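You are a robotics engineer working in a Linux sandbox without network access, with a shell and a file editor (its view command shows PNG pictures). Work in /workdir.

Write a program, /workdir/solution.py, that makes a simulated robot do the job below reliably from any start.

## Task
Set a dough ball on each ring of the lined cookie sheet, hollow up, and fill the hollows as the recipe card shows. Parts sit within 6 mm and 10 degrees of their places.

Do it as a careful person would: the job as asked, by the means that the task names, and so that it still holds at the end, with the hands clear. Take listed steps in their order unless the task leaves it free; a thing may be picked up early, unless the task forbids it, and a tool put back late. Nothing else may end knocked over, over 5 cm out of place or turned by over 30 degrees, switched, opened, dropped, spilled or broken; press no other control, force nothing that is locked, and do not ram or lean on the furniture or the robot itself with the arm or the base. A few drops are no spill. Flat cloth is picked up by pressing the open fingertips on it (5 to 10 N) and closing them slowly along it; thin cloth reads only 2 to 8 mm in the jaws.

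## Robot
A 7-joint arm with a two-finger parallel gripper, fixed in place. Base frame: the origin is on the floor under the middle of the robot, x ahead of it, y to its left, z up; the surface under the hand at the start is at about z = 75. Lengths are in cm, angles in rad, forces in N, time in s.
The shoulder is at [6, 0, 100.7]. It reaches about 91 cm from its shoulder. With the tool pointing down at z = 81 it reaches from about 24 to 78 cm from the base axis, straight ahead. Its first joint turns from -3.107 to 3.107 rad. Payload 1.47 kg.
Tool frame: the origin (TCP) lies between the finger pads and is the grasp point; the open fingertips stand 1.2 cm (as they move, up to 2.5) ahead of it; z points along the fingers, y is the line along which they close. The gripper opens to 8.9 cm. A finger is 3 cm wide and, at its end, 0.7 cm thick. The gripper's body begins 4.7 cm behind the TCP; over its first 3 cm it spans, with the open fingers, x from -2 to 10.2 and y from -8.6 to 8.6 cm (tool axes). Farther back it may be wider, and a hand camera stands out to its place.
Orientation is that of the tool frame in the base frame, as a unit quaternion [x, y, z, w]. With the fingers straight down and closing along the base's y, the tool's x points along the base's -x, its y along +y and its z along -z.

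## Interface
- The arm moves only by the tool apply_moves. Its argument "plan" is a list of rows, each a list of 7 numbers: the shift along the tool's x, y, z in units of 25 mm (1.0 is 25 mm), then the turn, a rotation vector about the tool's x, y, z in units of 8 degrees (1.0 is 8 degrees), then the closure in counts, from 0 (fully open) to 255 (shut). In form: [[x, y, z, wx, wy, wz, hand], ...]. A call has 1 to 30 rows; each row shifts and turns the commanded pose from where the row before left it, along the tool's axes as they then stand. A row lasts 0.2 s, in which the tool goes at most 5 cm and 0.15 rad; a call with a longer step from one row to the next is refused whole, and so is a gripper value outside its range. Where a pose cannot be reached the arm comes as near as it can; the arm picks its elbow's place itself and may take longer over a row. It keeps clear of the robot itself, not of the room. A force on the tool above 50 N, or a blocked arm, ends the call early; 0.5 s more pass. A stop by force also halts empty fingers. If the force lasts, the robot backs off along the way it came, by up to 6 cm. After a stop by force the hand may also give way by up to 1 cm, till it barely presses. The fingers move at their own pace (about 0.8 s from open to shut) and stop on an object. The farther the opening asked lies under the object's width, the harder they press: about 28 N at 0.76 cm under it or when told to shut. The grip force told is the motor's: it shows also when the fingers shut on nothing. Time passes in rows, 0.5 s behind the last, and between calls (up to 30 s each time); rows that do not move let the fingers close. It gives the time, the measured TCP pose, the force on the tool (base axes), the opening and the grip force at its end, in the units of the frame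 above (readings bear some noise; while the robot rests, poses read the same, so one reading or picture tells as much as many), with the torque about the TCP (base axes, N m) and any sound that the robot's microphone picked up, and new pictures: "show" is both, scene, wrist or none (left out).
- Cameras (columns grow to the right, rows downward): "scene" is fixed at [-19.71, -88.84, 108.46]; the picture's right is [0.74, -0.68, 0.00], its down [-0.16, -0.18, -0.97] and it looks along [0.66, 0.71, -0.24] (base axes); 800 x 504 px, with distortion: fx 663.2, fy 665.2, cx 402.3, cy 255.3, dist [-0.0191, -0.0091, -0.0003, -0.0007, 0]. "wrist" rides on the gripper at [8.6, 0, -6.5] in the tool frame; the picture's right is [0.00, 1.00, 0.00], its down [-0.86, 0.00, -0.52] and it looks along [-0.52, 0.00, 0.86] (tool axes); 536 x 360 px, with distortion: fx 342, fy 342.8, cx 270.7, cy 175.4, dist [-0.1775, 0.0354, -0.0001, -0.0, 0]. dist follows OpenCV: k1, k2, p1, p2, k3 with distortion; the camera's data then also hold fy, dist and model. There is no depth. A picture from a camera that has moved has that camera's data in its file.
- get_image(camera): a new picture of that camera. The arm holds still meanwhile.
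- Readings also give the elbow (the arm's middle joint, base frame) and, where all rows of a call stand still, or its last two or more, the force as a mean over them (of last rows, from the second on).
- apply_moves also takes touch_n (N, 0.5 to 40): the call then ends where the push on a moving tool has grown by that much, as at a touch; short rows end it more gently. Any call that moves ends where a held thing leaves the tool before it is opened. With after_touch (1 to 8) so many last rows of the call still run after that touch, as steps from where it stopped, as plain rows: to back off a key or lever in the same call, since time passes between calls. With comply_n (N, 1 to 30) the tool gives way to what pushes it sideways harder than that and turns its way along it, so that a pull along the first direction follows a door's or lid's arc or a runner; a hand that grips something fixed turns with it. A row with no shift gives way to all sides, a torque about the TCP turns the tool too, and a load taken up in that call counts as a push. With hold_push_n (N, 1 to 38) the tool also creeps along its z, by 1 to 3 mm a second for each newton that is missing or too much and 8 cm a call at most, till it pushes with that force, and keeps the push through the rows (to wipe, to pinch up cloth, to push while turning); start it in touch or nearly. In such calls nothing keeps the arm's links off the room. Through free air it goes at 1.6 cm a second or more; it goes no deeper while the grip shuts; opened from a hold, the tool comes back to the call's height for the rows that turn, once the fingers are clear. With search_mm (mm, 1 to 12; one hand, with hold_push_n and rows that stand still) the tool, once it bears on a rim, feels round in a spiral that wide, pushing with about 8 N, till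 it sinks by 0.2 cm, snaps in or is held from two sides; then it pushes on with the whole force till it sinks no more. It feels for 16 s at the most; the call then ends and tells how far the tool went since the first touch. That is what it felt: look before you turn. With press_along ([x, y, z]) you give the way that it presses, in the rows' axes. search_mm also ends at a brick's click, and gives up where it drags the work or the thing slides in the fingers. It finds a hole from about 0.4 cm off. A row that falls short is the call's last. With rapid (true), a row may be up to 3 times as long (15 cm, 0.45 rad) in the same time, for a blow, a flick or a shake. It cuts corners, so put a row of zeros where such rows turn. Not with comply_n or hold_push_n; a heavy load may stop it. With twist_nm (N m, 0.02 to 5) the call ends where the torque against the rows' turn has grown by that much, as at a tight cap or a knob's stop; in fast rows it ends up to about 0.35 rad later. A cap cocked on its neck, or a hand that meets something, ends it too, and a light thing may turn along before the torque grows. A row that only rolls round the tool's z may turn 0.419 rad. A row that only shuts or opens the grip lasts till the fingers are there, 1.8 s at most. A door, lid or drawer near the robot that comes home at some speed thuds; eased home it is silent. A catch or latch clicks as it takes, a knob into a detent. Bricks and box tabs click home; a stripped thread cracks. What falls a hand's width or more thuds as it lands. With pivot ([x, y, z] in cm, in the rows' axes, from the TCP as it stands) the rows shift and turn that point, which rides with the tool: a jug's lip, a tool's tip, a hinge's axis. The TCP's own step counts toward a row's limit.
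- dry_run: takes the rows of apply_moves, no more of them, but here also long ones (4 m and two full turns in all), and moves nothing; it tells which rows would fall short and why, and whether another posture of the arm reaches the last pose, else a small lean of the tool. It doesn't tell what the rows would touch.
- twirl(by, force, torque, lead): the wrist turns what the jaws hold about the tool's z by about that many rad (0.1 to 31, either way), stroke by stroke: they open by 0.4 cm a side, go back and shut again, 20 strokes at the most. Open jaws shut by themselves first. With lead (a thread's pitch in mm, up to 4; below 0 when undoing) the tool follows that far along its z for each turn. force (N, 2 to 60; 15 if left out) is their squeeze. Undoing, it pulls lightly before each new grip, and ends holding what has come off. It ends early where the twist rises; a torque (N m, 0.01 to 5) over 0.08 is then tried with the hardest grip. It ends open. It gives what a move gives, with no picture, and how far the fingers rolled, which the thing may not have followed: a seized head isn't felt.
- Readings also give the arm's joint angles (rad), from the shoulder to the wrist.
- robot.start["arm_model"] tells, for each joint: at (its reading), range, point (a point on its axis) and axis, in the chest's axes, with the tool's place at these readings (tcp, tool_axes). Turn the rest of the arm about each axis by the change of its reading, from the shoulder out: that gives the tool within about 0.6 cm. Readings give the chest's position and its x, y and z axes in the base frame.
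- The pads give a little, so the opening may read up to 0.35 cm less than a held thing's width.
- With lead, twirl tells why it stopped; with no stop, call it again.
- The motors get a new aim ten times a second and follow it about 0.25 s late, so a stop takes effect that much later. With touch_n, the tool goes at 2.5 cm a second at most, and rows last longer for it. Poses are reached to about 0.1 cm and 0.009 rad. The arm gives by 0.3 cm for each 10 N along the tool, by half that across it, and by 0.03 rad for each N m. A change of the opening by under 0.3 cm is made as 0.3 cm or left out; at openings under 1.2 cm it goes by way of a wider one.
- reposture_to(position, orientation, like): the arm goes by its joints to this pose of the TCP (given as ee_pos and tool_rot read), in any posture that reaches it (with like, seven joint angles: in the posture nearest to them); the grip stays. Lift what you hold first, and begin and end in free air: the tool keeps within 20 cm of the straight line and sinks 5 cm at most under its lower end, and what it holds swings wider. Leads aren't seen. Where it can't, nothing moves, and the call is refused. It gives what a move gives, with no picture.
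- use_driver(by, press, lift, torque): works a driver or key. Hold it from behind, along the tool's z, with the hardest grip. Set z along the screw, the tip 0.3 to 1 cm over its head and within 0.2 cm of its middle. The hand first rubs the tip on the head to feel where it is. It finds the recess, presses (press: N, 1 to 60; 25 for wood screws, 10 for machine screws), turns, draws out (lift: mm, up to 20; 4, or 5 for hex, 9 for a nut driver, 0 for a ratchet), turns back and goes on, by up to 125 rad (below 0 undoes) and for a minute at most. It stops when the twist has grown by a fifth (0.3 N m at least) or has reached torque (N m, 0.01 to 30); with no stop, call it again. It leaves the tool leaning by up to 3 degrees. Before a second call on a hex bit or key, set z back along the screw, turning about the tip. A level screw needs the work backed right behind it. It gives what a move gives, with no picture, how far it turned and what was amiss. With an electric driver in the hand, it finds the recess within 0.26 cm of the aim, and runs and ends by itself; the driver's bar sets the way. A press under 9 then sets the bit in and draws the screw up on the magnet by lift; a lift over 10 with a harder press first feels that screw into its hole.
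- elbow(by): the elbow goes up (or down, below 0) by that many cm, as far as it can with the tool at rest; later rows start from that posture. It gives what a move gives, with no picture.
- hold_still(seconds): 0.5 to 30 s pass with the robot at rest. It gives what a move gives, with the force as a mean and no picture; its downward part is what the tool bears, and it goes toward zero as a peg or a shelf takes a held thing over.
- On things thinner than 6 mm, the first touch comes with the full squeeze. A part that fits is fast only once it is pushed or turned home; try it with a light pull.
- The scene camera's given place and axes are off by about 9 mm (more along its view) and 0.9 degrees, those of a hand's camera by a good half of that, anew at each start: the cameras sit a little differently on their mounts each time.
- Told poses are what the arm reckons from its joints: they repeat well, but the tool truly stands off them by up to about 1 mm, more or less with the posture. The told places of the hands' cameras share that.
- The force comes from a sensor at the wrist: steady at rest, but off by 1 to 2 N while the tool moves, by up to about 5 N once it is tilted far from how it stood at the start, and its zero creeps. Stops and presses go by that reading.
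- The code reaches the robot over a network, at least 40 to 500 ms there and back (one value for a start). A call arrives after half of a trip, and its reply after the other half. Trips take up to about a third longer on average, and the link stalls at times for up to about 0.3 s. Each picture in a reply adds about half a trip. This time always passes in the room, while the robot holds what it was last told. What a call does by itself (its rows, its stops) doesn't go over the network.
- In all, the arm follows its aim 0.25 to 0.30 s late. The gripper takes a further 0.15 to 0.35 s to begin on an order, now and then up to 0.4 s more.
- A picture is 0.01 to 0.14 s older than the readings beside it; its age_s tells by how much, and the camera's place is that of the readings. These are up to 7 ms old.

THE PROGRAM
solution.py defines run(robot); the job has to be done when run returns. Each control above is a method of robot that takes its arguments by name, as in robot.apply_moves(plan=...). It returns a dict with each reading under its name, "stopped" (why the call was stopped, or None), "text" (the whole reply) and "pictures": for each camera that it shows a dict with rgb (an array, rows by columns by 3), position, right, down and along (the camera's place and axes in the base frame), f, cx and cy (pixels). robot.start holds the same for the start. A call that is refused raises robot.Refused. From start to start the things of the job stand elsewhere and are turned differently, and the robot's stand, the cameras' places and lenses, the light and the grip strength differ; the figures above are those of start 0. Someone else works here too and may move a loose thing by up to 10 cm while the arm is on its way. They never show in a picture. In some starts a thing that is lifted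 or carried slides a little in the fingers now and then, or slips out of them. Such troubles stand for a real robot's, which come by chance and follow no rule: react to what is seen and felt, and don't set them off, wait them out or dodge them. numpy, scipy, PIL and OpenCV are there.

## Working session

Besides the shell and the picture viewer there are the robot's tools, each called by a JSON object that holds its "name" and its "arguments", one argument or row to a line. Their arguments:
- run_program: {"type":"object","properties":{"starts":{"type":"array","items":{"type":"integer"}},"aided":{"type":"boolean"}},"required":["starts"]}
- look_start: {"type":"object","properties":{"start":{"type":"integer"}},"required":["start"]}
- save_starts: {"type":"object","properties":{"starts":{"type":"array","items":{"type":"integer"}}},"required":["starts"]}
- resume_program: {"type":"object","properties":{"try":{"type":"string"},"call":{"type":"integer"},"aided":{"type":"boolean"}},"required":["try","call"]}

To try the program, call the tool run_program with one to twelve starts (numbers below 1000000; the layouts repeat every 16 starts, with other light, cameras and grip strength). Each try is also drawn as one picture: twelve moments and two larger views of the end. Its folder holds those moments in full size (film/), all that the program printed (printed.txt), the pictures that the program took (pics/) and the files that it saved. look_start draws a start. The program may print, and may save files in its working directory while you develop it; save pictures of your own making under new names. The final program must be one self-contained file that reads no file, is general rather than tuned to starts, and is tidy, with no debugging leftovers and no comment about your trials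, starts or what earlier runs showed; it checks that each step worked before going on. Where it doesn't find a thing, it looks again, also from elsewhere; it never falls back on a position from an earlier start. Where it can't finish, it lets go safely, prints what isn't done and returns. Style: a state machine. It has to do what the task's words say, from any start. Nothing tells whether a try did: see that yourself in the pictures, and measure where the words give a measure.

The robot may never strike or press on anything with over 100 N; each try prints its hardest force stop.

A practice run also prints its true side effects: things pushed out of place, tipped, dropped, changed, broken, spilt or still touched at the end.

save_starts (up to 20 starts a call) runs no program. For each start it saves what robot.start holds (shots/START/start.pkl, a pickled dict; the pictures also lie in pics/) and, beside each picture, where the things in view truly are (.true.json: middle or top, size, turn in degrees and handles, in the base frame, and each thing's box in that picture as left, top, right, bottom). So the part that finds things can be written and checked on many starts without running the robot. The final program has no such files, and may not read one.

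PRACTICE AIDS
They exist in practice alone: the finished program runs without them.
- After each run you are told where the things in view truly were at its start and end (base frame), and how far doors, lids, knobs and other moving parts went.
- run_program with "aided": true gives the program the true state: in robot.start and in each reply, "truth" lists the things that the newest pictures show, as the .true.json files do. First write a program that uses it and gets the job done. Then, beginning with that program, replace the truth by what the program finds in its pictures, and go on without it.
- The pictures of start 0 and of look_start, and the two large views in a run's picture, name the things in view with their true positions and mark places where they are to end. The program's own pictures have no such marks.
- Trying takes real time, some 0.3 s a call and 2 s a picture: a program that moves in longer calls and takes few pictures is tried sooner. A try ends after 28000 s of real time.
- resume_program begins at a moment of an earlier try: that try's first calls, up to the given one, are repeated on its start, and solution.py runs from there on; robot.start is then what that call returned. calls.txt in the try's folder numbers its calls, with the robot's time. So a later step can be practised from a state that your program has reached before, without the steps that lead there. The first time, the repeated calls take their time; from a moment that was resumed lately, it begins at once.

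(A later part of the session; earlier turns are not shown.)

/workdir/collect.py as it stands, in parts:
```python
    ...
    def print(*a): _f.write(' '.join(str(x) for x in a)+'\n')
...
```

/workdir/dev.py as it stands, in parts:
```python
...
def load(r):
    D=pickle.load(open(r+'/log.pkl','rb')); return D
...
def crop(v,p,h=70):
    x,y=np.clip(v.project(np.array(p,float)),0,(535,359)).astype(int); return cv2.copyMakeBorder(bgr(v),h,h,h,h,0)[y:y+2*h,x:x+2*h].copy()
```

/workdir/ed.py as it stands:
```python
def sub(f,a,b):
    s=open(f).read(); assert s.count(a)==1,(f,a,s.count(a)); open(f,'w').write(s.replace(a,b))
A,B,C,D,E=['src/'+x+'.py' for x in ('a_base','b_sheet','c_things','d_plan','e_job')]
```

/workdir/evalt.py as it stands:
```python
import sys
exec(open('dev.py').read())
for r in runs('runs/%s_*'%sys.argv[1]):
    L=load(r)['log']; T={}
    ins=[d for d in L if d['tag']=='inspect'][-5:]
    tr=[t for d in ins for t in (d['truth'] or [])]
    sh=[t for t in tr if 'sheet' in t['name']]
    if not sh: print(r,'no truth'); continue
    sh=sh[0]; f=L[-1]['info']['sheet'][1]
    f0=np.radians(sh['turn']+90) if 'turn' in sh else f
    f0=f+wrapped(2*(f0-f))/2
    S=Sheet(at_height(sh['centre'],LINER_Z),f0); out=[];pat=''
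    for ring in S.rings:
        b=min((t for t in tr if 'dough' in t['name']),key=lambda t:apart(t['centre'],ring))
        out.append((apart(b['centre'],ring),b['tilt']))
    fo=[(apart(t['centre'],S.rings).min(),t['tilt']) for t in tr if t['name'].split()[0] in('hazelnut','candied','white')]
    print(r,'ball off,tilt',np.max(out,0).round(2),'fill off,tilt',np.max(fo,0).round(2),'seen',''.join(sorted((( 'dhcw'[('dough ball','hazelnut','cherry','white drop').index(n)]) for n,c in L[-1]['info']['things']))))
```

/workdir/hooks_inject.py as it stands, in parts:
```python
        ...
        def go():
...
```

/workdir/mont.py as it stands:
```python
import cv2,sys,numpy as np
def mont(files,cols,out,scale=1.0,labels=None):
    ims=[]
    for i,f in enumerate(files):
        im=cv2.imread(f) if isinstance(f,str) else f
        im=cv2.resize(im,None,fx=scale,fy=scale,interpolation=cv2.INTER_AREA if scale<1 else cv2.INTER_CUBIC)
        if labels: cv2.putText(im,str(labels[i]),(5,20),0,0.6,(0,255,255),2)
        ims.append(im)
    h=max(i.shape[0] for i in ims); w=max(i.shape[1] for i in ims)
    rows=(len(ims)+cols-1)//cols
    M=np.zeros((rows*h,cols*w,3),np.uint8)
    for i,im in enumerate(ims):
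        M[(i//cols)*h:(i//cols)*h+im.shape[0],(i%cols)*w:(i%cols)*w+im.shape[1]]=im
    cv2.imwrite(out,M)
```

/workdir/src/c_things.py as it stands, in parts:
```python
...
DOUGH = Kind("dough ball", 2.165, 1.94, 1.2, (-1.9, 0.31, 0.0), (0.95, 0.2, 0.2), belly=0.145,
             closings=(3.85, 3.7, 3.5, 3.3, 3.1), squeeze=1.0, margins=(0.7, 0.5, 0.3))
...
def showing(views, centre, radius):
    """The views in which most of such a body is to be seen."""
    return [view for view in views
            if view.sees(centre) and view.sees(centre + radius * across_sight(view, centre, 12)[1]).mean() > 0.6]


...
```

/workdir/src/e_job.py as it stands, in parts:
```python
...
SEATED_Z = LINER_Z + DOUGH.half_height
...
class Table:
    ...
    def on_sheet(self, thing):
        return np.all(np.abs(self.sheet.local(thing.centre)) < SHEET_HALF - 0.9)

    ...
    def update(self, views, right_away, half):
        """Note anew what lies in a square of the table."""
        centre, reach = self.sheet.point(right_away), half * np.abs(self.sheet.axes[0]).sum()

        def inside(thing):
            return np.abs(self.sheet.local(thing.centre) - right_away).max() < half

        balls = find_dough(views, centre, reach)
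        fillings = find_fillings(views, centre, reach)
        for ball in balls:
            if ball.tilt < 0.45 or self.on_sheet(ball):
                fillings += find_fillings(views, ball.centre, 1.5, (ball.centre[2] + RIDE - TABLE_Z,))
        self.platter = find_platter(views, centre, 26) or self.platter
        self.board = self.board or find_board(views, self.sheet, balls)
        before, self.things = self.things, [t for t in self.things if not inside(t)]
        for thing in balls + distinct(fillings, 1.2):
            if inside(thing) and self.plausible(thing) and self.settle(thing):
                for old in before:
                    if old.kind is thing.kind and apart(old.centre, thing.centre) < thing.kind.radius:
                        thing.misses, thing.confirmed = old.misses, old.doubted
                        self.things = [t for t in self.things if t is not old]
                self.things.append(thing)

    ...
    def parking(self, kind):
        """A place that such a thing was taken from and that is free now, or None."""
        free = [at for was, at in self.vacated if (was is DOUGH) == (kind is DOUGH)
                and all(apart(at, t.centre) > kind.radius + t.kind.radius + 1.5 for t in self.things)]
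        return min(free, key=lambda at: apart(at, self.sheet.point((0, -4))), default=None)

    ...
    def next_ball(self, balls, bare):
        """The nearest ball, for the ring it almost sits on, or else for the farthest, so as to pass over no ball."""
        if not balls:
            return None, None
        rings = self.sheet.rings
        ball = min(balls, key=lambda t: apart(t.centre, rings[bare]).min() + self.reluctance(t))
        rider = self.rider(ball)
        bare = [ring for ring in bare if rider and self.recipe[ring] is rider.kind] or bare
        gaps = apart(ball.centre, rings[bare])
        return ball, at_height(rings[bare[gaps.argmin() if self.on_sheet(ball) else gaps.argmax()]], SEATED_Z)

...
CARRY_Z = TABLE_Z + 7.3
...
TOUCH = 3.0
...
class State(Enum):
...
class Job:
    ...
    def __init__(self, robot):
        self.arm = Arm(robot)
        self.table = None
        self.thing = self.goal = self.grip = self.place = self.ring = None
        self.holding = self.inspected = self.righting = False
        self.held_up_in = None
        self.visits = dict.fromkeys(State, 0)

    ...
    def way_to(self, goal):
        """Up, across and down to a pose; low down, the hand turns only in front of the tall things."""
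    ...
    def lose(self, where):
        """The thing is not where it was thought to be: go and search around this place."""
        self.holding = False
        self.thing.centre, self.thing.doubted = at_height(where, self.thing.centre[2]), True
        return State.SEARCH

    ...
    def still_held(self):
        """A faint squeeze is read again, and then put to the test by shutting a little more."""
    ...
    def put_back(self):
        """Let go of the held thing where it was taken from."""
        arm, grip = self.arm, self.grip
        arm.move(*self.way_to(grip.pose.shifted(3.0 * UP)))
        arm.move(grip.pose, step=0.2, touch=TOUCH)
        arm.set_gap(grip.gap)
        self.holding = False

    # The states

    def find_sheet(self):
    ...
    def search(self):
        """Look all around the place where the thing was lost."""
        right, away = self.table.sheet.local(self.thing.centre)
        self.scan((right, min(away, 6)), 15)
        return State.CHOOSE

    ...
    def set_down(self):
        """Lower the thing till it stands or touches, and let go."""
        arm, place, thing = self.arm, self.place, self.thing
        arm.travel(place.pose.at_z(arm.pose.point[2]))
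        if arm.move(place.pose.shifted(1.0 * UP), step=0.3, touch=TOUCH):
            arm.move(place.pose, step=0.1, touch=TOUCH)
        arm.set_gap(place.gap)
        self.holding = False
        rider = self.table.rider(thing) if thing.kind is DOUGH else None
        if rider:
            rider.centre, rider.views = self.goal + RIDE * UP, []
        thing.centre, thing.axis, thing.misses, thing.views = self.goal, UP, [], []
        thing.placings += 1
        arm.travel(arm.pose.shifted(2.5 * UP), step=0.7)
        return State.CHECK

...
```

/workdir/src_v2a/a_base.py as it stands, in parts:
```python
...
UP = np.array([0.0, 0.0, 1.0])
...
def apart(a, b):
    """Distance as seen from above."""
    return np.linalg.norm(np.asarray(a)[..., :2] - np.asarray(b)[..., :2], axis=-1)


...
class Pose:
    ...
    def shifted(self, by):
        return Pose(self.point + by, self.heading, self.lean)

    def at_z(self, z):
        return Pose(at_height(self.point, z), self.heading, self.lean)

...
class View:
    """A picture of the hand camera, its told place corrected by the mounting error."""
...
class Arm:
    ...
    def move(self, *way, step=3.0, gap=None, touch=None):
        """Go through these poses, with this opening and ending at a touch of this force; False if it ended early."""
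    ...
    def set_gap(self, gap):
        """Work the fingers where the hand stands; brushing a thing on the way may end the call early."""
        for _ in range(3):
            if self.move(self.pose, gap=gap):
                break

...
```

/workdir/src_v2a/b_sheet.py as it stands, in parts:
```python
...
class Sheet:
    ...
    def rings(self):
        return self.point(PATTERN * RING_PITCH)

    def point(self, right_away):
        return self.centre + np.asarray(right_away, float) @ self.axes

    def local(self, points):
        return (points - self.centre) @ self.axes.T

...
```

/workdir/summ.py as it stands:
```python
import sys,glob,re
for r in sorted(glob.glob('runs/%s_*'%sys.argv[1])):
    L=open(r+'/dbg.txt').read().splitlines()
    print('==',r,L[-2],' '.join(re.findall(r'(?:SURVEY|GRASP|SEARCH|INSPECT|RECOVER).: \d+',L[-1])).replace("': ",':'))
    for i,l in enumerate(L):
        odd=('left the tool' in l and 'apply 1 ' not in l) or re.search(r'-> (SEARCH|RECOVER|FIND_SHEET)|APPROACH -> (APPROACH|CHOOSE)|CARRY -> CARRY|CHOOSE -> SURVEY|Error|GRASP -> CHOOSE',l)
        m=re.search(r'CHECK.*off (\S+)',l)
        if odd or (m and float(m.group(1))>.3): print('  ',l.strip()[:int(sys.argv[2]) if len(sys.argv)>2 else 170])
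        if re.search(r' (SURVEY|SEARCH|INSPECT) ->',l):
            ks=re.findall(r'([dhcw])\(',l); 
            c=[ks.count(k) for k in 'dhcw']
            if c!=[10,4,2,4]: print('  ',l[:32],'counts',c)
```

{"name": "run_program", "arguments": {
  "starts": [1,10,12,14,5],
  "aided": true
}}

```text
start 1: the program ran to its end; ended at 2113 s after 974 calls; force stops 0; side effects: none; picture: runs/031_start1/film.png
truly, at the start (base frame, cm): lined cookie sheet middle [44.5, 24.1, 75.7], turned -45.0 degrees; thumbprint dough ball middle [6.3, 47.9, 77.2], turned -46.0 degrees; thumbprint dough ball middle [11.0, 42.9, 77.2], turned 1.0 degrees; thumbprint dough ball middle [14.6, 35.5, 77.2], turned -46.0 degrees; thumbprint dough ball middle [9.9, 56.2, 77.2], turned -66.0 degrees; thumbprint dough ball middle [24.7, 33.1, 77.2], turned 131.0 degrees; thumbprint dough ball middle [16.2, 61.2, 77.2], turned 132.0 degrees; thumbprint dough ball middle [20.8, 42.7, 77.2], turned -124.0 degrees; thumbprint dough ball middle [20.2, 54.9, 77.2], turned 101.0 degrees; thumbprint dough ball middle [31.4, 42.0, 77.2], turned -68.0 degrees; thumbprint dough ball middle [25.8, 47.5, 77.2], turned 17.0 degrees; hazelnut middle [55.4, 4.7, 76.6], turned -110.0 degrees; candied cherry middle [59.1, -5.4, 76.6], turned 96.0 degrees; white chocolate drop middle [69.4, -9.2, 75.8], turned 135.0 degrees; white chocolate drop middle [69.6, -4.8, 76.6], turned 32.0 degrees; hazelnut middle [63.4, 12.0, 75.8], turned 32.0 degrees
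truly, at the end (base frame, cm): lined cookie sheet middle [44.5, 24.1, 75.7], turned -45.0 degrees; thumbprint dough ball middle [36.7, 32.0, 76.6], turned -90.0 degrees; thumbprint dough ball middle [40.0, 19.6, 76.6], turned -33.0 degrees; thumbprint dough ball middle [49.1, 28.6, 76.6], turned -135.0 degrees; thumbprint dough ball middle [43.8, 33.9, 76.6], turned -105.0 degrees; thumbprint dough ball middle [54.3, 23.3, 76.6], turned 96.0 degrees; thumbprint dough ball middle [34.7, 24.8, 76.6], turned 97.0 degrees; thumbprint dough ball middle [47.2, 21.6, 76.6], turned -123.0 degrees; thumbprint dough ball middle [41.9, 26.7, 76.6], turned 99.0 degrees; thumbprint dough ball middle [52.4, 16.3, 76.6], turned -30.0 degrees; thumbprint dough ball middle [45.2, 14.4, 76.6], turned -3.0 degrees; hazelnut middle [45.2, 14.4, 78.0], turned -112.0 degrees; candied cherry middle [40.0, 19.6, 78.0], turned 98.0 degrees; white chocolate drop middle [36.6, 32.1, 78.0], turned 136.0 degrees; white chocolate drop middle [54.4, 23.4, 78.0], turned -90.0 degrees; hazelnut middle [41.9, 26.7, 78.0], turned 44.0 degrees

start 10: the program ran to its end; ended at 1884 s after 888 calls; force stops 0; side effects: none; picture: runs/031_start10/film.png
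truly, at the start (base frame, cm): lined cookie sheet middle [51.7, 22.6, 75.7], turned -48.0 degrees; thumbprint dough ball middle [32.1, 51.7, 77.2], turned -50.0 degrees; thumbprint dough ball middle [38.1, 44.2, 77.2], turned 150.0 degrees; thumbprint dough ball middle [20.7, 39.7, 77.2], turned 45.0 degrees; thumbprint dough ball middle [14.5, 44.1, 77.2], turned -41.0 degrees; thumbprint dough ball middle [26.7, 31.4, 77.2], turned 119.0 degrees; thumbprint dough ball middle [9.4, 50.3, 77.2], turned -159.0 degrees; thumbprint dough ball middle [25.8, 44.2, 77.2], turned -127.0 degrees; thumbprint dough ball middle [19.1, 59.1, 77.2], turned 32.0 degrees; thumbprint dough ball middle [33.2, 38.9, 77.2], turned -10.0 degrees; thumbprint dough ball middle [23.1, 64.2, 76.8], turned -143.0 degrees; hazelnut middle [66.3, -7.0, 76.6], turned 80.0 degrees; candied cherry middle [75.4, -4.6, 76.6], turned 41.0 degrees; white chocolate drop middle [59.8, 3.4, 76.6], turned 98.0 degrees; white chocolate drop middle [69.2, -2.8, 76.6], turned 0.0 degrees; hazelnut middle [79.9, -0.1, 76.6], turned 121.0 degrees
truly, at the end (base frame, cm): lined cookie sheet middle [51.7, 22.6, 75.7], turned -48.0 degrees; thumbprint dough ball middle [46.8, 18.3, 76.6], turned -71.0 degrees; thumbprint dough ball middle [51.8, 12.9, 76.6], turned 112.0 degrees; thumbprint dough ball middle [56.5, 27.0, 76.6], turned 12.0 degrees; thumbprint dough ball middle [49.2, 25.4, 76.6], turned -40.0 degrees; thumbprint dough ball middle [61.4, 21.4, 76.6], turned 106.0 degrees; thumbprint dough ball middle [51.5, 32.4, 76.6], turned 132.0 degrees; thumbprint dough ball middle [54.2, 20.0, 76.6], turned -127.0 degrees; thumbprint dough ball middle [44.1, 31.0, 76.6], turned 7.0 degrees; thumbprint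 dough ball middle [59.2, 14.4, 76.6], turned -8.0 degrees; thumbprint dough ball middle [41.7, 23.9, 76.6], turned -134.0 degrees; hazelnut middle [54.3, 20.0, 78.0], turned 82.0 degrees; candied cherry middle [46.9, 18.5, 78.0], turned 46.0 degrees; white chocolate drop middle [59.2, 14.3, 78.0], turned 84.0 degrees; white chocolate drop middle [61.5, 21.5, 78.0], turned -20.0 degrees; hazelnut middle [51.6, 12.9, 78.0], turned 123.0 degrees

start 12: the program ran to its end; ended at 1020 s after 498 calls; force stops 0; side effects: none; picture: runs/031_start12/film.png
truly, at the start (base frame, cm): lined cookie sheet middle [52.7, 25.9, 75.7], turned -45.0 degrees; thumbprint dough ball middle [17.1, 51.6, 77.2], turned -45.0 degrees; thumbprint dough ball middle [22.0, 46.7, 77.2], turned 2.0 degrees; thumbprint dough ball middle [25.5, 40.5, 77.2], turned -42.0 degrees; thumbprint dough ball middle [22.0, 56.5, 77.2], turned 96.0 degrees; thumbprint dough ball middle [28.4, 34.6, 76.8], turned 56.0 degrees; thumbprint dough ball middle [26.9, 51.6, 77.2], turned -170.0 degrees; thumbprint dough ball middle [31.8, 46.7, 77.2], turned -123.0 degrees; thumbprint dough ball middle [26.8, 61.4, 77.2], turned 33.0 degrees; thumbprint dough ball middle [36.6, 41.8, 77.2], turned -29.0 degrees; thumbprint dough ball middle [38.7, 55.1, 76.9], turned -93.0 degrees; hazelnut middle [77.4, 11.0, 75.8], turned 127.0 degrees; candied cherry middle [79.7, -4.7, 75.8], turned 158.0 degrees; white chocolate drop middle [74.6, 14.7, 75.8], turned -174.0 degrees; white chocolate drop middle [61.4, 7.1, 76.6], turned 160.0 degrees; hazelnut middle [58.7, 4.7, 76.6], turned -169.0 degrees
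truly, at the end (base frame, cm): lined cookie sheet middle [52.7, 25.9, 75.7], turned -45.0 degrees; thumbprint dough ball middle [51.9, 35.6, 76.6], turned -100.0 degrees; thumbprint dough ball middle [50.0, 28.5, 76.6], turned 0.0 degrees; thumbprint dough ball middle [55.3, 23.4, 76.6], turned -44.0 degrees; thumbprint dough ball middle [44.5, 33.8, 76.6], turned 66.0 degrees; thumbprint dough ball middle [62.4, 25.3, 76.6], turned 13.0 degrees; thumbprint dough ball middle [57.1, 30.4, 76.6], turned 12.0 degrees; thumbprint dough ball middle [53.3, 16.2, 76.6], turned -138.0 degrees; thumbprint dough ball middle [57.2, 30.5, 79.0], turned 57.0 degrees; thumbprint dough ball middle [60.5, 18.2, 76.6], turned -19.0 degrees; thumbprint dough ball middle [48.2, 21.4, 76.6], turned 108.0 degrees; hazelnut middle [77.4, 11.0, 75.8], turned 127.0 degrees; candied cherry middle [79.7, -4.7, 75.8], turned 158.0 degrees; white chocolate drop middle [74.6, 14.7, 75.8], turned -174.0 degrees; white chocolate drop middle [61.4, 7.1, 76.6], turned 160.0 degrees; hazelnut middle [58.7, 4.7, 76.6], turned -169.0 degrees
Not done: ring 1 lacks its hazelnut.
Not done: ring 2 lacks its dough ball.
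Not done: ring 3 lacks its white drop.
Not done: ring 4 lacks its white drop.
Not done: ring 5 lacks its hazelnut.
Not done: ring 6 lacks its hazelnut.
Not done: ring 7 lacks its white drop.
Not done: ring 8 lacks its dough ball.
Not done: ring 9 lacks its cherry.
Not done: ring 10 lacks its hazelnut.

start 14: the program ran to its end; ended at 1943 s after 983 calls; force stops 0; side effects: none; picture: runs/031_start14/film.png
truly, at the start (base frame, cm): lined cookie sheet middle [43.5, -14.5, 75.7], turned -90.0 degrees; thumbprint dough ball middle [31.1, 24.8, 77.2], turned -168.0 degrees; thumbprint dough ball middle [29.7, 9.4, 76.9], turned 100.0 degrees; thumbprint dough ball middle [33.3, 15.5, 77.2], turned 7.0 degrees; thumbprint dough ball middle [45.4, 31.4, 77.2], turned 8.0 degrees; thumbprint dough ball middle [48.6, 6.4, 77.2], turned 111.0 degrees; thumbprint dough ball middle [38.5, 29.5, 77.2], turned -124.0 degrees; thumbprint dough ball middle [31.1, 32.3, 77.2], turned 26.0 degrees; thumbprint dough ball middle [46.8, 23.1, 77.2], turned -118.0 degrees; thumbprint dough ball middle [40.9, 14.4, 77.2], turned 156.0 degrees; thumbprint dough ball middle [49.3, 14.9, 77.2], turned -39.0 degrees; hazelnut middle [30.1, -33.2, 75.8], turned 37.0 degrees; candied cherry middle [48.6, -45.6, 75.8], turned -170.0 degrees; white chocolate drop middle [46.4, -56.0, 75.8], turned -130.0 degrees; white chocolate drop middle [38.4, -45.7, 76.6], turned 59.0 degrees; hazelnut middle [42.4, -43.3, 76.6], turned 139.0 degrees
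truly, at the end (base frame, cm): lined cookie sheet middle [43.5, -14.5, 75.7], turned -90.0 degrees; thumbprint dough ball middle [43.5, -10.7, 76.6], turned -169.0 degrees; thumbprint dough ball middle [37.2, -21.9, 76.6], turned -138.0 degrees; thumbprint dough ball middle [49.9, -14.4, 76.6], turned -23.0 degrees; thumbprint dough ball middle [37.0, -7.1, 76.6], turned -43.0 degrees; thumbprint dough ball middle [43.6, -25.5, 76.6], turned 147.0 degrees; thumbprint dough ball middle [43.4, -3.5, 76.6], turned -166.0 degrees; thumbprint dough ball middle [49.9, -7.0, 76.6], turned -22.0 degrees; thumbprint dough ball middle [37.2, -14.4, 76.6], turned -144.0 degrees; thumbprint dough ball middle [49.9, -21.8, 76.6], turned 121.0 degrees; thumbprint dough ball middle [43.4, -18.2, 76.6], turned -35.0 degrees; hazelnut middle [49.9, -7.0, 78.0], turned -64.0 degrees; candied cherry middle [37.2, -14.4, 78.0], turned -175.0 degrees; white chocolate drop middle [49.8, -21.9, 78.0], turned -164.0 degrees; white chocolate drop middle [43.4, -3.4, 78.0], turned 65.0 degrees; hazelnut middle [37.2, -21.9, 78.0], turned 137.0 degrees

start 5: the program ran to its end; ended at 1744 s after 875 calls; force stops 0; side effects: none; picture: runs/031_start5/film.png
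truly, at the start (base frame, cm): lined cookie sheet middle [48.1, 27.6, 75.7], turned -45.0 degrees; thumbprint dough ball middle [33.0, 51.3, 77.2], turned 21.0 degrees; thumbprint dough ball middle [19.8, 41.8, 77.2], turned 49.0 degrees; thumbprint dough ball middle [18.6, 54.3, 77.2], turned 136.0 degrees; thumbprint dough ball middle [24.5, 33.2, 77.2], turned -24.0 degrees; thumbprint dough ball middle [25.9, 57.4, 77.2], turned 149.0 degrees; thumbprint dough ball middle [25.3, 48.2, 77.2], turned -13.0 degrees; thumbprint dough ball middle [20.4, 63.7, 77.2], turned 29.0 degrees; thumbprint dough ball middle [31.7, 43.4, 77.2], turned 41.0 degrees; thumbprint dough ball middle [12.7, 58.6, 77.2], turned 114.0 degrees; hazelnut middle [52.2, 5.1, 75.8], turned 23.0 degrees; candied cherry middle [73.8, 1.8, 76.6], turned -38.0 degrees; white chocolate drop middle [63.0, 7.6, 76.6], turned 87.0 degrees; white chocolate drop middle [78.5, 8.3, 75.8], turned 123.0 degrees; hazelnut middle [64.1, 13.8, 76.6], turned -171.0 degrees; candied cherry middle [56.5, 9.4, 75.8], turned 165.0 degrees
truly, at the end (base frame, cm): lined cookie sheet middle [48.1, 27.6, 75.7], turned -45.0 degrees; thumbprint dough ball middle [48.9, 17.9, 76.6], turned 4.0 degrees; thumbprint dough ball middle [47.3, 37.2, 76.6], turned -99.0 degrees; thumbprint dough ball middle [52.6, 32.1, 76.6], turned 26.0 degrees; thumbprint dough ball middle [45.5, 30.3, 76.6], turned 138.0 degrees; thumbprint dough ball middle [57.8, 26.9, 76.6], turned -57.0 degrees; thumbprint dough ball middle [43.5, 23.1, 76.6], turned 123.0 degrees; thumbprint dough ball middle [50.7, 24.9, 76.6], turned -13.0 degrees; thumbprint dough ball middle [40.0, 35.5, 76.6], turned -3.0 degrees; thumbprint dough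 ball middle [55.9, 19.8, 76.6], turned 62.0 degrees; thumbprint dough ball middle [38.3, 28.3, 76.6], turned 77.0 degrees; hazelnut middle [47.3, 37.2, 78.0], turned -58.0 degrees; candied cherry middle [52.7, 32.1, 78.0], turned -31.0 degrees; white chocolate drop middle [55.9, 19.8, 78.0], turned 101.0 degrees; white chocolate drop middle [57.7, 26.8, 78.0], turned 158.0 degrees; hazelnut middle [48.8, 18.0, 78.0], turned -174.0 degrees
```

```bash
cd /workdir && timeout 200 python summ.py 031 120 | grep -v "CHECK ->"; grep -h INJECT runs/031_*/dbg.txt | tr '\n' ';'; timeout 200 python evalt.py 031; grep -vE "^     #" runs/031_start12/dbg.txt | awk '/INJECT drop/{p=1} p' | cut -c1-330 | head -24;  grep -B8 "INJECT drop" runs/031_start12/dbg.txt | cut -c1-250 | grep -v "    #"
```

```text
== runs/031_start1 elbow (106.0, 760, [-1.477, 1.312, 1.134, 2.108, 0.332, 0.447, -2.068]) squeeze {'dough ball': 16.5, 'white drop': 12.5, 'hazelnut': 7.9, 'cherry': 7.5} SURVEY:1 GRASP:41 SEARCH:8 INSPECT:1 RECOVER:0
   #52 t=109 SURVEY -> CHOOSE (9.4s counts [10, 5, 2, 4]
   #120 t=238 GRASP -> SEARCH (0.1s)
   #131 t=265 SEARCH -> CHOOSE (3.3 counts [10, 5, 2, 4]
   #209 t=421 CARRY -> SEARCH (0.0s)  | swing -5.82 lean 0.00 gap 5.7 offs [0.   0.   1.75] cost 0.03
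   #220 t=448 SEARCH -> CHOOSE (3.7 counts [10, 5, 2, 4]
   #321 t=635 CARRY -> SEARCH (0.1s)  | swing -5.58 lean 0.00 gap 3.1 offs [0.   0.   2.04] cost 4.89
   #396 t=799 CARRY -> SEARCH (0.1s)  | swing -5.25 lean 0.00 gap 3.1 offs [-0.7   0.    2.05] cost 4.92
   #407 t=824 SEARCH -> CHOOSE (4.8 counts [10, 5, 2, 4]
   #428 t=876 GRASP -> SEARCH (0.0s)
   #439 t=901 SEARCH -> CHOOSE (5.1 counts [10, 5, 2, 4]
   #444 t=924 GRASP -> SEARCH (0.0s)
   #549 t=1130 CARRY -> SEARCH (0.1s)  | swing -5.90 lean 0.00 gap 3.1 offs [0.   0.   2.04] cost 4.87
   #635 t=1308 GRASP -> SEARCH (0.0s)
== runs/031_start10 elbow (105.3, 651, [-1.239, 1.332, 1.094, 1.824, 0.393, 0.524, -2.051]) squeeze {'dough ball': 2.9, 'white drop': 12.8, 'hazelnut': 7.7, 'cherry': 6.5} SURVEY:1 GRASP:37 SEARCH:4 INSPECT:1 RECOVER:0
   #52 t=110 SURVEY -> CHOOSE (8.6s counts [10, 6, 2, 4]
   #179 t=360 CARRY -> SEARCH (0.0s)  | swing -5.74 lean 0.00 gap 5.7 offs [0.   0.   1.75] cost 0.03
   #190 t=387 SEARCH -> CHOOSE (3.5 counts [10, 6, 2, 4]
   #235 apply 10 ee [41.56 23.61 78.37] F [0.0, -0.7, -0.2] gap 3.93 sq 2.4  stopped in row 10: the held thing left the too
   #287 t=579 CARRY -> SEARCH (0.1s)  | swing -0.38 lean 0.00 gap 3.1 offs [0.   0.   2.04] cost 4.94
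   #297 t=597 SEARCH -> CHOOSE (3.6 counts [10, 5, 2, 4]
   #392 t=787 CARRY -> SEARCH (0.1s)  | swing -0.38 lean 0.00 gap 3.1 offs [0.7  0.   2.05] cost 4.92
   #402 t=805 SEARCH -> CHOOSE (5.3 counts [10, 5, 2, 4]
   #483 t=956 CARRY -> SEARCH (0.1s)  | swing -5.66 lean 0.00 gap 3.1 offs [0.   0.   2.04] cost 4.92
   #494 t=982 SEARCH -> CHOOSE (5.5 counts [10, 5, 2, 4]
   #545 t=1086 APPROACH -> CHOOSE (0.7s) hazelnut [78.76 -6.32 75.8 ] uv [39.65  0.95] tilt 0 goal [-3.6  0. ] off 43.30  |
== runs/031_start12 elbow (112.2, 485, [0.557, 1.089, -1.101, 0.853, 0.677, 1.499, 1.26]) squeeze {'dough ball': 15.3} SURVEY:5 GRASP:14 SEARCH:4 INSPECT:0 RECOVER:0
   #52 t=104 SURVEY -> CHOOSE (9.5s counts [10, 6, 2, 4]
   #215 t=396 CARRY -> SEARCH (0.0s)  | swing -5.66 lean 0.00 gap 5.7 offs [0.   0.   1.75] cost 0.02
   #226 t=421 SEARCH -> CHOOSE (3.6 counts [9, 6, 2, 4]
   #276 t=518 SEARCH -> CHOOSE (4.4 counts [9, 6, 2, 4]
   #304 t=572 SEARCH -> CHOOSE (4.4 counts [9, 6, 2, 4]
   #332 t=626 SEARCH -> CHOOSE (4.9 counts [9, 6, 2, 4]
   #354 t=671 CHOOSE -> SURVEY (0.0s)
   #387 t=749 SURVEY -> CHOOSE (9.4 counts [9, 6, 2, 4]
   #387 t=749 CHOOSE -> SURVEY (0.0s)
   #442 t=881 SURVEY -> CHOOSE (15. counts [9, 6, 2, 4]
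   #442 t=881 CHOOSE -> SURVEY (0.0s)
   #497 t=1016 SURVEY -> CHOOSE (16 counts [8, 8, 2, 4]
   #497 t=1016 CHOOSE -> SURVEY (0.0s)
== runs/031_start14 elbow (95.2, 635, [0.504, -1.691, -1.951, 2.22, -0.597, 0.497, -1.443]) squeeze {'dough ball': 4.8, 'white drop': 12.0, 'hazelnut': 11.0, 'cherry': 9.1} SURVEY:1 GRASP:40 SEARCH:4 INSPECT:1 RECOVER:0
   #52 t=104 SURVEY -> CHOOSE (8.4s counts [10, 7, 2, 4]
   #197 t=371 CARRY -> SEARCH (0.0s)  | swing -5.66 lean 0.00 gap 5.7 offs [0.   0.   1.75] cost 0.03
   #208 t=396 SEARCH -> CHOOSE (4.1 counts [10, 7, 2, 4]
   #303 t=563 CARRY -> SEARCH (0.1s)  | swing -5.42 lean 0.00 gap 3.1 offs [0.   0.   2.04] cost 4.97
   #314 t=587 SEARCH -> CHOOSE (2.8 counts [10, 6, 2, 4]
   #377 t=710 CARRY -> SEARCH (0.1s)  | swing -0.38 lean 0.00 gap 3.1 offs [0.   0.   2.05] cost 4.91
   #387 t=727 SEARCH -> CHOOSE (5.3 counts [10, 6, 2, 4]
   #465 t=869 CARRY -> SEARCH (0.1s)  | swing -5.90 lean 0.00 gap 3.1 offs [0.   0.   2.04] cost 4.82
   #476 t=895 SEARCH -> CHOOSE (5.8 counts [10, 5, 2, 4]
   #982 t=1936 INSPECT -> CHOOSE (5 counts [10, 5, 2, 4]
== runs/031_start5 elbow (107.6, 796, [-1.234, 1.246, 1.068, 1.941, 0.524, 0.525, -2.166]) squeeze {'dough ball': 18.3, 'white drop': 13.7, 'hazelnut': 8.3, 'cherry': 6.5} SURVEY:1 GRASP:36 SEARCH:4 INSPECT:1 RECOVER:0
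   #183 t=343 CARRY -> SEARCH (0.0s)  | swing -5.82 lean 0.00 gap 5.7 offs [0.   0.   1.75] cost 0.02
   #288 t=536 CARRY -> SEARCH (0.1s)  | swing -5.90 lean 0.00 gap 3.1 offs [0.   0.   2.19] cost 4.91
   #361 t=674 CARRY -> SEARCH (0.1s)  | swing -5.34 lean 0.00 gap 3.1 offs [0.   0.   2.05] cost 4.87
   #450 t=839 CARRY -> SEARCH (0.1s)  | swing -5.26 lean 0.00 gap 3.1 offs [0.   0.   2.04] cost 4.85
INJECT faint;INJECT faint;INJECT faint;INJECT drop dough ball [-9.24 -0.7 ];INJECT drop white drop [20.81  2.39];INJECT drop cherry [ 7.95 -2.37];INJECT drop white drop [ 5.33 -1.39];INJECT faint;INJECT faint;INJECT drop dough ball [-15.29  -5.26];INJECT drop white drop [13.23 -0.99];INJECT drop cherry [ 5.97 -1.82];INJECT drop white drop [2.71 1.38];INJECT faint;INJECT drop dough ball [-14.92  -5.02];INJECT faint;INJECT faint;INJECT drop dough ball [-9.38 -0.16];INJECT drop white drop [19.26  0.63];INJECT drop cherry [ 5.4  -0.02];INJECT drop white drop [ 5.73 -4.09];INJECT faint;INJECT drop dough ball [-14.85  -5.02];INJECT drop white drop [21.16  7.05];INJECT drop cherry [ 5.68 -0.01];INJECT drop white drop [ 5.85 -4.  ];runs/031_start1 ball off,tilt [0.15 0.  ] fill off,tilt [0.15 0.  ] seen ccddddddddddhhhhwwww
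runs/031_start10 ball off,tilt [0.3 0. ] fill off,tilt [0.27 0.  ] seen ccddddddddddhhhhwwww
runs/031_start12 no truth
runs/031_start14 ball off,tilt [0.16 0.  ] fill off,tilt [0.16 0.  ] seen ccddddddddddhhhhhwwww
runs/031_start5 ball off,tilt [0.25 0.  ] fill off,tilt [0.2 0. ] seen ccddddddddddhhhhwwww
INJECT drop dough ball [-14.92  -5.02]
#215 t=396 CARRY -> SEARCH (0.0s)  | swing -5.66 lean 0.00 gap 5.7 offs [0.   0.   1.75] cost 0.02
#226 t=421 SEARCH -> CHOOSE (3.6s) d(11.0,0.0,76.60) d(3.7,-0.0,76.60) d(-43.2,7.1,77.20) d(7.3,-6.5,76.60) d(7.4,6.4,76.60) d(-43.3,-6.7,77.20) h(25.6,0.8,76.60) h(19.3,-10.8,76.60) h(37.4,2.3,76.60) c(33.5,-9.7,76.60) w(35.3,-1.2,76.60) c(40.8,-2.9,75.80) w(24.8,-3.5,76.60) w(19.4,-7.2,76.60) w(23.6,7.4,75.80) h(28.1,6.7,75.80
#228 t=428 APPROACH -> GRASP (0.2s) dough ball [38.85 32.51 77.1 ] uv [-14.48  -4.96] tilt 30 goal [-11.1   0. ] off 6.00 err [-0.05 -0.09  0.  ] tilt 25 | swing -3.98 lean 0.16 gap 5.7 offs [0.   0.   1.75] cost 0.32
#237 t=442 GRASP -> CARRY (0.0s) 
#240 t=446 CARRY -> SET_DOWN (0.2s)  | swing -4.07 lean 0.17 gap 5.7 offs [0.   0.   1.75] cost 2.80
#245 t=455 SET_DOWN -> CHECK (0.0s) 
#247 t=456 CHECK -> CHOOSE (0.1s) dough ball [44.45 33.67 76.6 ] uv [-11.31  -0.2 ] tilt 0 goal [-11.1   0. ] off 0.29 err [-0.05 -0.13 -0.  ] tilt 0
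#250 t=464 APPROACH -> GRASP (0.1s) dough ball [26.86 61.31 77.2 ] uv [-43.25   7.1 ] tilt 0 goal [0.  6.4] off 43.25 err [ 0.06 -0.09  0.  ] tilt 0 | swing -1.02 lean 0.00 gap 5.7 offs [0.   0.   1.75] cost 0.00
#255 t=474 GRASP -> CARRY (0.0s) 
#259 t=487 CARRY -> SET_DOWN (0.1s)  | swing -5.58 lean 0.00 gap 5.7 offs [0.   0.   1.75] cost 0.21
#263 t=492 SET_DOWN -> CHECK (0.0s) 
#265 t=494 CHECK -> SEARCH (0.0s) dough ball [57.14 30.42 76.6 ] uv [0.   6.41] tilt 0 goal [0.  6.4] off 0.00 err [0.04 0.02 0.  ] tilt 0
#276 t=518 SEARCH -> CHOOSE (4.4s) d(-43.3,-6.7,77.20) h(25.6,0.8,76.60) h(19.3,-10.8,76.60) h(37.4,2.3,76.60) c(33.5,-9.7,76.60) w(35.3,-1.2,76.60) c(40.8,-2.9,75.80) w(24.8,-3.5,76.60) w(19.4,-7.2,76.60) w(23.6,7.4,75.80) h(28.1,6.7,75.80) h(16.6,-12.7,75.80) h(30.1,-12.8,75.80) d(-11.3,-0.2,76.60) d(0.0,-6.4,76.60) d(3.7,-0.0
#278 t=526 APPROACH -> GRASP (0.1s) dough ball [57.15 30.4  78.95] uv [0.02 6.4 ] tilt 4 goal [0.  6.4] off 0.02 err [ 0.05 -0.1  -0.05] tilt 0 | swing -5.26 lean 0.00 gap 5.7 offs [0.   0.   1.75] cost 0.00
#284 t=537 GRASP -> CARRY (0.0s) 
#287 t=540 CARRY -> SET_DOWN (0.1s)  | swing -5.58 lean 0.07 gap 5.7 offs [0.   0.   1.75] cost 0.15
#291 t=546 SET_DOWN -> CHECK (0.0s) 
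#293 t=547 CHECK -> SEARCH (0.1s) dough ball [57.14 30.42 76.6 ] uv [0.   6.41] tilt 0 goal [0.  6.4] off 0.00 err [0.04 0.02 0.  ] tilt 0
#304 t=572 SEARCH -> CHOOSE (4.4s) d(-43.3,-6.7,77.20) h(25.6,0.8,76.60) h(19.3,-10.8,76.60) h(37.4,2.3,76.60) c(33.5,-9.7,76.60) w(35.3,-1.2,76.60) c(40.8,-2.9,75.80) w(24.8,-3.5,76.60) w(19.4,-7.2,76.60) w(23.6,7.4,75.80) h(28.1,6.7,75.80) h(16.6,-12.7,75.80) h(30.1,-12.8,75.80) d(3.7,-0.0,76.60) d(-3.7,-0.0,76.60) d(11.0,-0.0
#306 t=580 APPROACH -> GRASP (0.1s) dough ball [57.14 30.36 78.95] uv [0.04 6.36] tilt 4 goal [0.  6.4] off 0.06 err [-0.06 -0.14 -0.05] tilt 0 | swing -5.26 lean 0.00 gap 5.7 offs [0.   0.   1.75] cost 0.00
#312 t=591 GRASP -> CARRY (0.0s) 
#315 t=594 CARRY -> SET_DOWN (0.1s)  | swing -5.58 lean 0.07 gap 5.7 offs [0.   0.   1.75] cost 0.16
#319 t=600 SET_DOWN -> CHECK (0.0s) 
#207 t=384 GRASP -> CARRY (0.0s) 
INJECT drop dough ball [-14.92  -5.02]
```

```bash
cd /workdir && cat > t.py <<'E'
exec(open('dev.py').read())
D=load('runs/031_start12')['log']
sv=[d for d in D if d['tag']=='search'][:10]
ims=[cv2.resize(crop(View(d['pic'],D[-1]['mount'],d['gap'],D[-1]['liner']),(57.2,30.5,78),80),None,fx=1.5,fy=1.5) for d in sv]
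while len(ims)%5: ims.append(ims[0]*0)
cv2.imwrite('v.png',np.vstack([np.hstack(ims[i:i+5]) for i in range(0,len(ims),5)]))
E
python t.py
```

```text
(no output)
```

View /workdir/v.png

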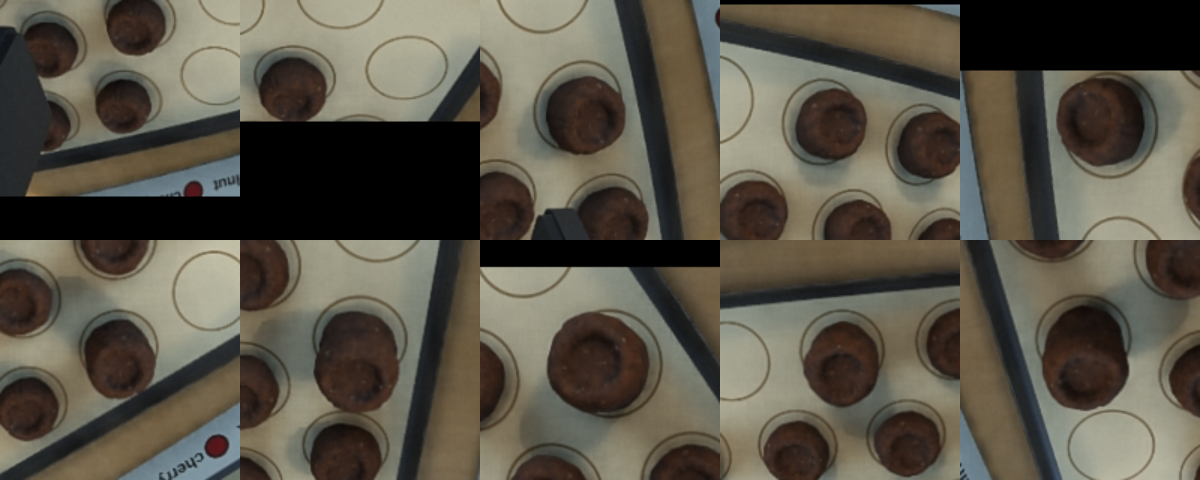

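```bash
cd /workdir && awk '/^#5[4-9][0-9] /{p=1} p{print} /^#6[6-9][0-9] /{exit}' runs/031_start14/dbg.txt | grep -E "^#|\[.*\].*\[.*\].*\[" | cut -c1-200 | head -50; sed -n 600,640p runs/031_start14/calls.txt | cut -c1-110 | head -42
```

```text
#540 t=1008 CHECK -> CHOOSE (0.1s) dough ball [ 43.34 -18.11  76.6 ] uv [ 3.64 -0.11] tilt 0 goal [3.7 0. ] off 0.12 err [-0.06  0.09  0.  ] tilt 0
#542 t=1013 APPROACH -> GRASP (0.6s) hazelnut [ 30.05 -33.23  75.8 ] uv [ 18.75 -13.43] tilt 0 goal [-7.4  6.4] off 32.85 err [-0.05 -0.03  0.  ] tilt 0 | swing -2.94 lean 0.00 gap 3.0 offs [0.35 0.  
#546 t=1022 GRASP -> CARRY (0.0s) 
#549 t=1029 CARRY -> SET_DOWN (0.1s)  | swing -5.43 lean 0.00 gap 3.0 offs [0.35 0.   2.04] cost 4.92
#554 t=1036 SET_DOWN -> CHECK (0.0s) 
#556 t=1038 CHECK -> CHOOSE (0.1s) hazelnut [49.8  -7.05 78.  ] uv [-7.4   6.37] tilt 0 goal [-7.4  6.4] off 0.06 err [-0.1  -0.05  0.  ] tilt 0
#558 t=1042 APPROACH -> GRASP (0.5s) white drop [ 46.39 -36.58  76.59] uv [22.13  2.9 ] tilt 0 goal [-11.1  -0. ] off 33.32 err [ 0.09  0.02 -0.01] tilt 0 | swing -4.86 lean 0.00 gap 3.1 offs [0.   0.
#562 t=1051 GRASP -> CARRY (0.0s) 
#565 t=1057 CARRY -> SET_DOWN (0.1s)  | swing -5.50 lean 0.00 gap 3.1 offs [0.   0.   2.04] cost 4.93
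#570 t=1065 SET_DOWN -> CHECK (0.0s) 
#572 t=1066 CHECK -> CHOOSE (0.1s) white drop [43.39 -3.36 78.  ] uv [-11.1   -0.04] tilt 0 goal [-11.1  -0. ] off 0.04 err [-0.01  0.04 -0.  ] tilt 0
#572 t=1066 CHOOSE -> EXAMINE (0.0s) 
#583 t=1088 EXAMINE -> CHOOSE (0.9s) ring 0 hazelnut tilt 0 az 0 err [-0.06  0.02  0.  ] tilt 0 q fit 0.91 best 0.743 t0 up 0.000 alt 0.134
#583 t=1088 CHOOSE -> EXAMINE (0.0s) 
#596 t=1121 EXAMINE -> APPROACH (0.9s) ring 1 cherry tilt 102 az 179  q fit 0.78 best 0.745 t102 up 0.152 alt 0.072
#599 t=1133 APPROACH -> GRASP (3.6s) cherry [ 49.79 -14.42  78.  ] uv [-0.03  6.34] tilt 78 goal [25.8 -5.9] off 28.58  | swing -5.90 lean 0.00 gap 3.1 offs [0.   0.   2.35] cost 3.76
#603 t=1143 GRASP -> CARRY (0.0s) 
#606 t=1148 CARRY -> SET_DOWN (0.1s)  | swing -5.34 lean 0.00 gap 3.1 offs [0.   0.   2.35] cost 0.00
#611 t=1157 SET_DOWN -> CHECK (0.0s) 
#614 t=1160 CHECK -> EXAMINE (0.1s) cherry [ 37.65 -40.16  76.6 ] uv [25.69 -5.84] tilt 0 goal [25.8 -5.9] off 0.13 
#625 t=1181 EXAMINE -> GRASP (0.9s) ring 1 cherry tilt 96 az -178  q fit 0.92 best 0.733 t96 up 0.112 alt 0.012
#630 t=1196 GRASP -> TILT (0.0s) 
     #631 apply 4 ee [ 36.59 -40.17  80.85] F [-0.1, -0.1, -0.2] gap 1.68 sq 5.3 [1.744, -0.387, -2.644, 2.086, -0.278, 0.731, 2.384]  
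     #632 apply 30 ee [ 36.14 -40.41  80.66] F [-0.3, -0.4, -0.2] gap 1.68 sq 5.1 [0.668, -1.201, -1.897, 2.285, -0.66, 0.426, -1.068]  
     #633 apply 3 ee [ 35.92 -40.49  80.56] F [-0.2, -0.2, -0.4] gap 1.68 sq 5.2 [0.494, -1.665, -1.911, 2.244, -0.586, 0.503, -1.41]  
     #634 apply 3 ee [ 35.94 -40.41  79.26] F [-0.4, -0.5, -0.1] gap 1.68 sq 4.9 [0.501, -1.679, -1.936, 2.232, -0.593, 0.497, -1.428]  
     #635 apply 10 ee [ 35.94 -40.43  78.34] F [-0.4, -0.2, -0.4] gap 1.68 sq 4.9 [0.504, -1.691, -1.951, 2.22, -0.597, 0.497, -1.443]  
     #636 apply 1 ee [ 35.94 -40.41  78.34] F [-0.4, -0.2, -0.4] gap 2.87 sq 0.2 [0.503, -1.689, -1.955, 2.227, -0.6, 0.483, -1.44]  
     #637 apply 5 ee [ 35.89 -40.45  81.49] F [-0.3, -0.2, -0.1] gap 2.87 sq 0.1 [0.489, -1.646, -1.897, 2.264, -0.581, 0.489, -1.389]  
     #638 apply 9 ee [ 35.93 -40.45  84.52] F [-0.2, -0.1, -0.2] gap 2.87 sq 0.0 [1.152, -0.604, -1.972, 2.033, -0.684, 0.97, -0.606]  
#638 t=1215 TILT -> CHECK (0.0s) 
#641 t=1218 CHECK -> EXAMINE (0.1s) cherry [ 37.11 -40.06  76.6 ] uv [25.59 -6.38] tilt 0 goal [25.7 -5.9] off 0.51 
#652 t=1242 EXAMINE -> CHOOSE (0.9s) ring 1 cherry tilt 0 az 0  q fit 0.91 best 0.781 t0 up 0.000 alt 0.051
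#654 t=1245 APPROACH -> GRASP (0.2s) cherry [ 37.11 -40.07  76.6 ] uv [25.6  -6.38] tilt 0 goal [-0.   6.4] off 28.65  | swing -0.78 lean 0.00 gap 3.1 offs [0.   0.   2.05] cost 0.00
#658 t=1253 GRASP -> CARRY (0.0s) 
#661 t=1260 CARRY -> SET_DOWN (0.1s)  | swing -0.38 lean 0.00 gap 3.1 offs [0.   0.   2.05] cost 4.93
600 1137.0 s apply_moves
601 1140.8 s apply_moves
602 1142.0 s apply_moves
603 1142.8 s apply_moves
604 1144.2 s apply_moves
605 1148.2 s apply_moves
606 1148.3 s get_image
607 1149.2 s apply_moves
608 1151.6 s apply_moves
609 1154.8 s apply_moves
610 1156.0 s apply_moves
611 1157.4 s apply_moves
612 1158.9 s apply_moves
613 1159.0 s get_image
614 1160.0 s elbow
615 1163.6 s apply_moves
616 1164.8 s apply_moves
617 1165.0 s get_image
618 1170.6 s apply_moves
619 1171.8 s apply_moves
620 1171.9 s get_image
621 1177.6 s apply_moves
622 1178.8 s apply_moves
623 1178.8 s get_image
624 1179.9 s apply_moves
625 1181.3 s elbow
626 1188.7 s apply_moves
627 1190.0 s apply_moves
628 1193.8 s apply_moves
629 1195.2 s apply_moves
630 1196.0 s apply_moves
631 1197.4 s apply_moves
632 1204.2 s apply_moves
633 1205.4 s apply_moves
634 1206.6 s apply_moves
635 1209.2 s apply_moves
636 1210.4 s apply_moves
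637 1212.0 s apply_moves
638 1214.6 s apply_moves
639 1216.1 s apply_moves
640 1216.2 s get_image
```

```bash
cd /workdir && cat > t.py <<'E'
from ed import *
sub(E,'''        """Note anew what lies in a square of the table."""''','''        """Note anew what lies in a square of the table. A known thing is given up only if it would have shown."""''')
sub(E,'''        def inside(thing):
            return np.abs(self.sheet.local(thing.centre) - right_away).max() < half
''','''        def inside(thing, margin=0.0):
            return np.abs(self.sheet.local(thing.centre) - right_away).max() < half - margin
''')
sub(E,'''        before, self.things = self.things, [t for t in self.things if not inside(t)]
''','''        before = self.things
        self.things = [t for t in before if not inside(t, 1.0) or len(showing(views, t.centre, t.kind.radius)) < 2]
''')
sub(E,'''        rider = self.rider(ball)
        bare = [ring''','''        if self.on_sheet(ball) and ball.centre[2] > SEATED_Z + 1.6:      # it lies on another ball and may hide that
            bare = [ring for ring in bare if apart(ball.centre, rings[ring]) > 4.0]
            if not bare:
                return ball, self.parking(DOUGH)
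        rider = self.rider(ball)
        bare = [ring''')
sub(E,'''        self.thing = self.goal = self.grip = self.place = self.ring = None
''','''        self.thing = self.goal = self.grip = self.place = self.ring = self.unclear = None
''')
sub(E,'''        self.holding = False
        self.thing.centre, self.thing.doubted''','''        self.holding, self.unclear = False, where
        self.thing.centre, self.thing.doubted''')
sub(E,'''        """Let go of the held thing where it was taken from."""
        arm, grip = self.arm, self.grip
        arm.move(*self.way_to(grip.pose.shifted(3.0 * UP)))
        arm.move(grip.pose, step=0.2, touch=TOUCH)
        arm.set_gap(grip.gap)
        self.holding = False
''','''        """Let go of the held thing where it was taken from."""
        arm, grip = self.arm, self.grip
        arm.move(arm.pose.at_z(max(arm.pose.point[2], CARRY_Z)), step=0.6)
        arm.move(*self.way_to(grip.pose.shifted(3.0 * UP)), step=2.0)
        arm.move(grip.pose, step=0.2, touch=TOUCH)
        arm.set_gap(grip.gap)
        self.holding = False
        arm.move(arm.pose.shifted(3.0 * UP), step=0.7)
''')
sub(E,'''        """Look all around the place where the thing was lost."""
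        right, away = self.table.sheet.local(self.thing.centre)
''','''        """Look all around a place that is not as it was thought to be."""
        right, away = self.table.sheet.local(self.unclear)
''')
sub(E,'''        """Lower the thing till it stands or touches, and let go."""''','''        """Lower the thing till it stands or touches, and let go; if something is in the way, take it back."""''')
sub(E,'''            arm.move(place.pose, step=0.1, touch=TOUCH)
        arm.set_gap(place.gap)
        self.holding = False
        rider''','''            arm.move(place.pose, step=0.1, touch=TOUCH)
        elif self.still_held():
            self.put_back()
            self.unclear = self.goal
            return State.SEARCH
        arm.set_gap(place.gap)
        self.holding = False
        rider''')
E
python t.py; awk 'length>120' src/*.py; grep -h -A1 -E "CARRY -> SET_DOWN" runs/02[1-9]_*/dbg.txt runs/031*/dbg.txt >/dev/null; python - <<'E'
import glob,re
n=0;bad=[]
for f in glob.glob('/workdir/runs/02[1-9]_*/dbg.txt')+glob.glob('/workdir/runs/031_*/dbg.txt'):
    L=open(f).read().splitlines()
    for i,l in enumerate(L):
        if 'CARRY -> SET_DOWN' in l and i+2<len(L):
            n+=1
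            if 'stopped' in L[i+2]: bad.append((f[14:26],L[i+2].strip()[:150]))
print(n,len(bad)); [print(b) for b in bad]
E
```

```text
871 3
('031_start12/', '#261 apply 10 ee [57.15 30.41 80.66] F [0.3, -0.1, -0.3] gap 3.91 sq 2.5  stopped in row 8: the force on the tool changed by as much as was aske')
('031_start12/', '#289 apply 10 ee [57.14 30.29 80.57] F [0.3, 0.2, -0.4] gap 3.91 sq 1.9  stopped in row 9: the force on the tool changed by as much as was aske')
('031_start12/', '#317 apply 10 ee [57.06 30.4  80.46] F [-0.1, 0.6, -0.3] gap 3.91 sq 2.2  stopped in row 9: the force on the tool changed by as much as was aske')
```

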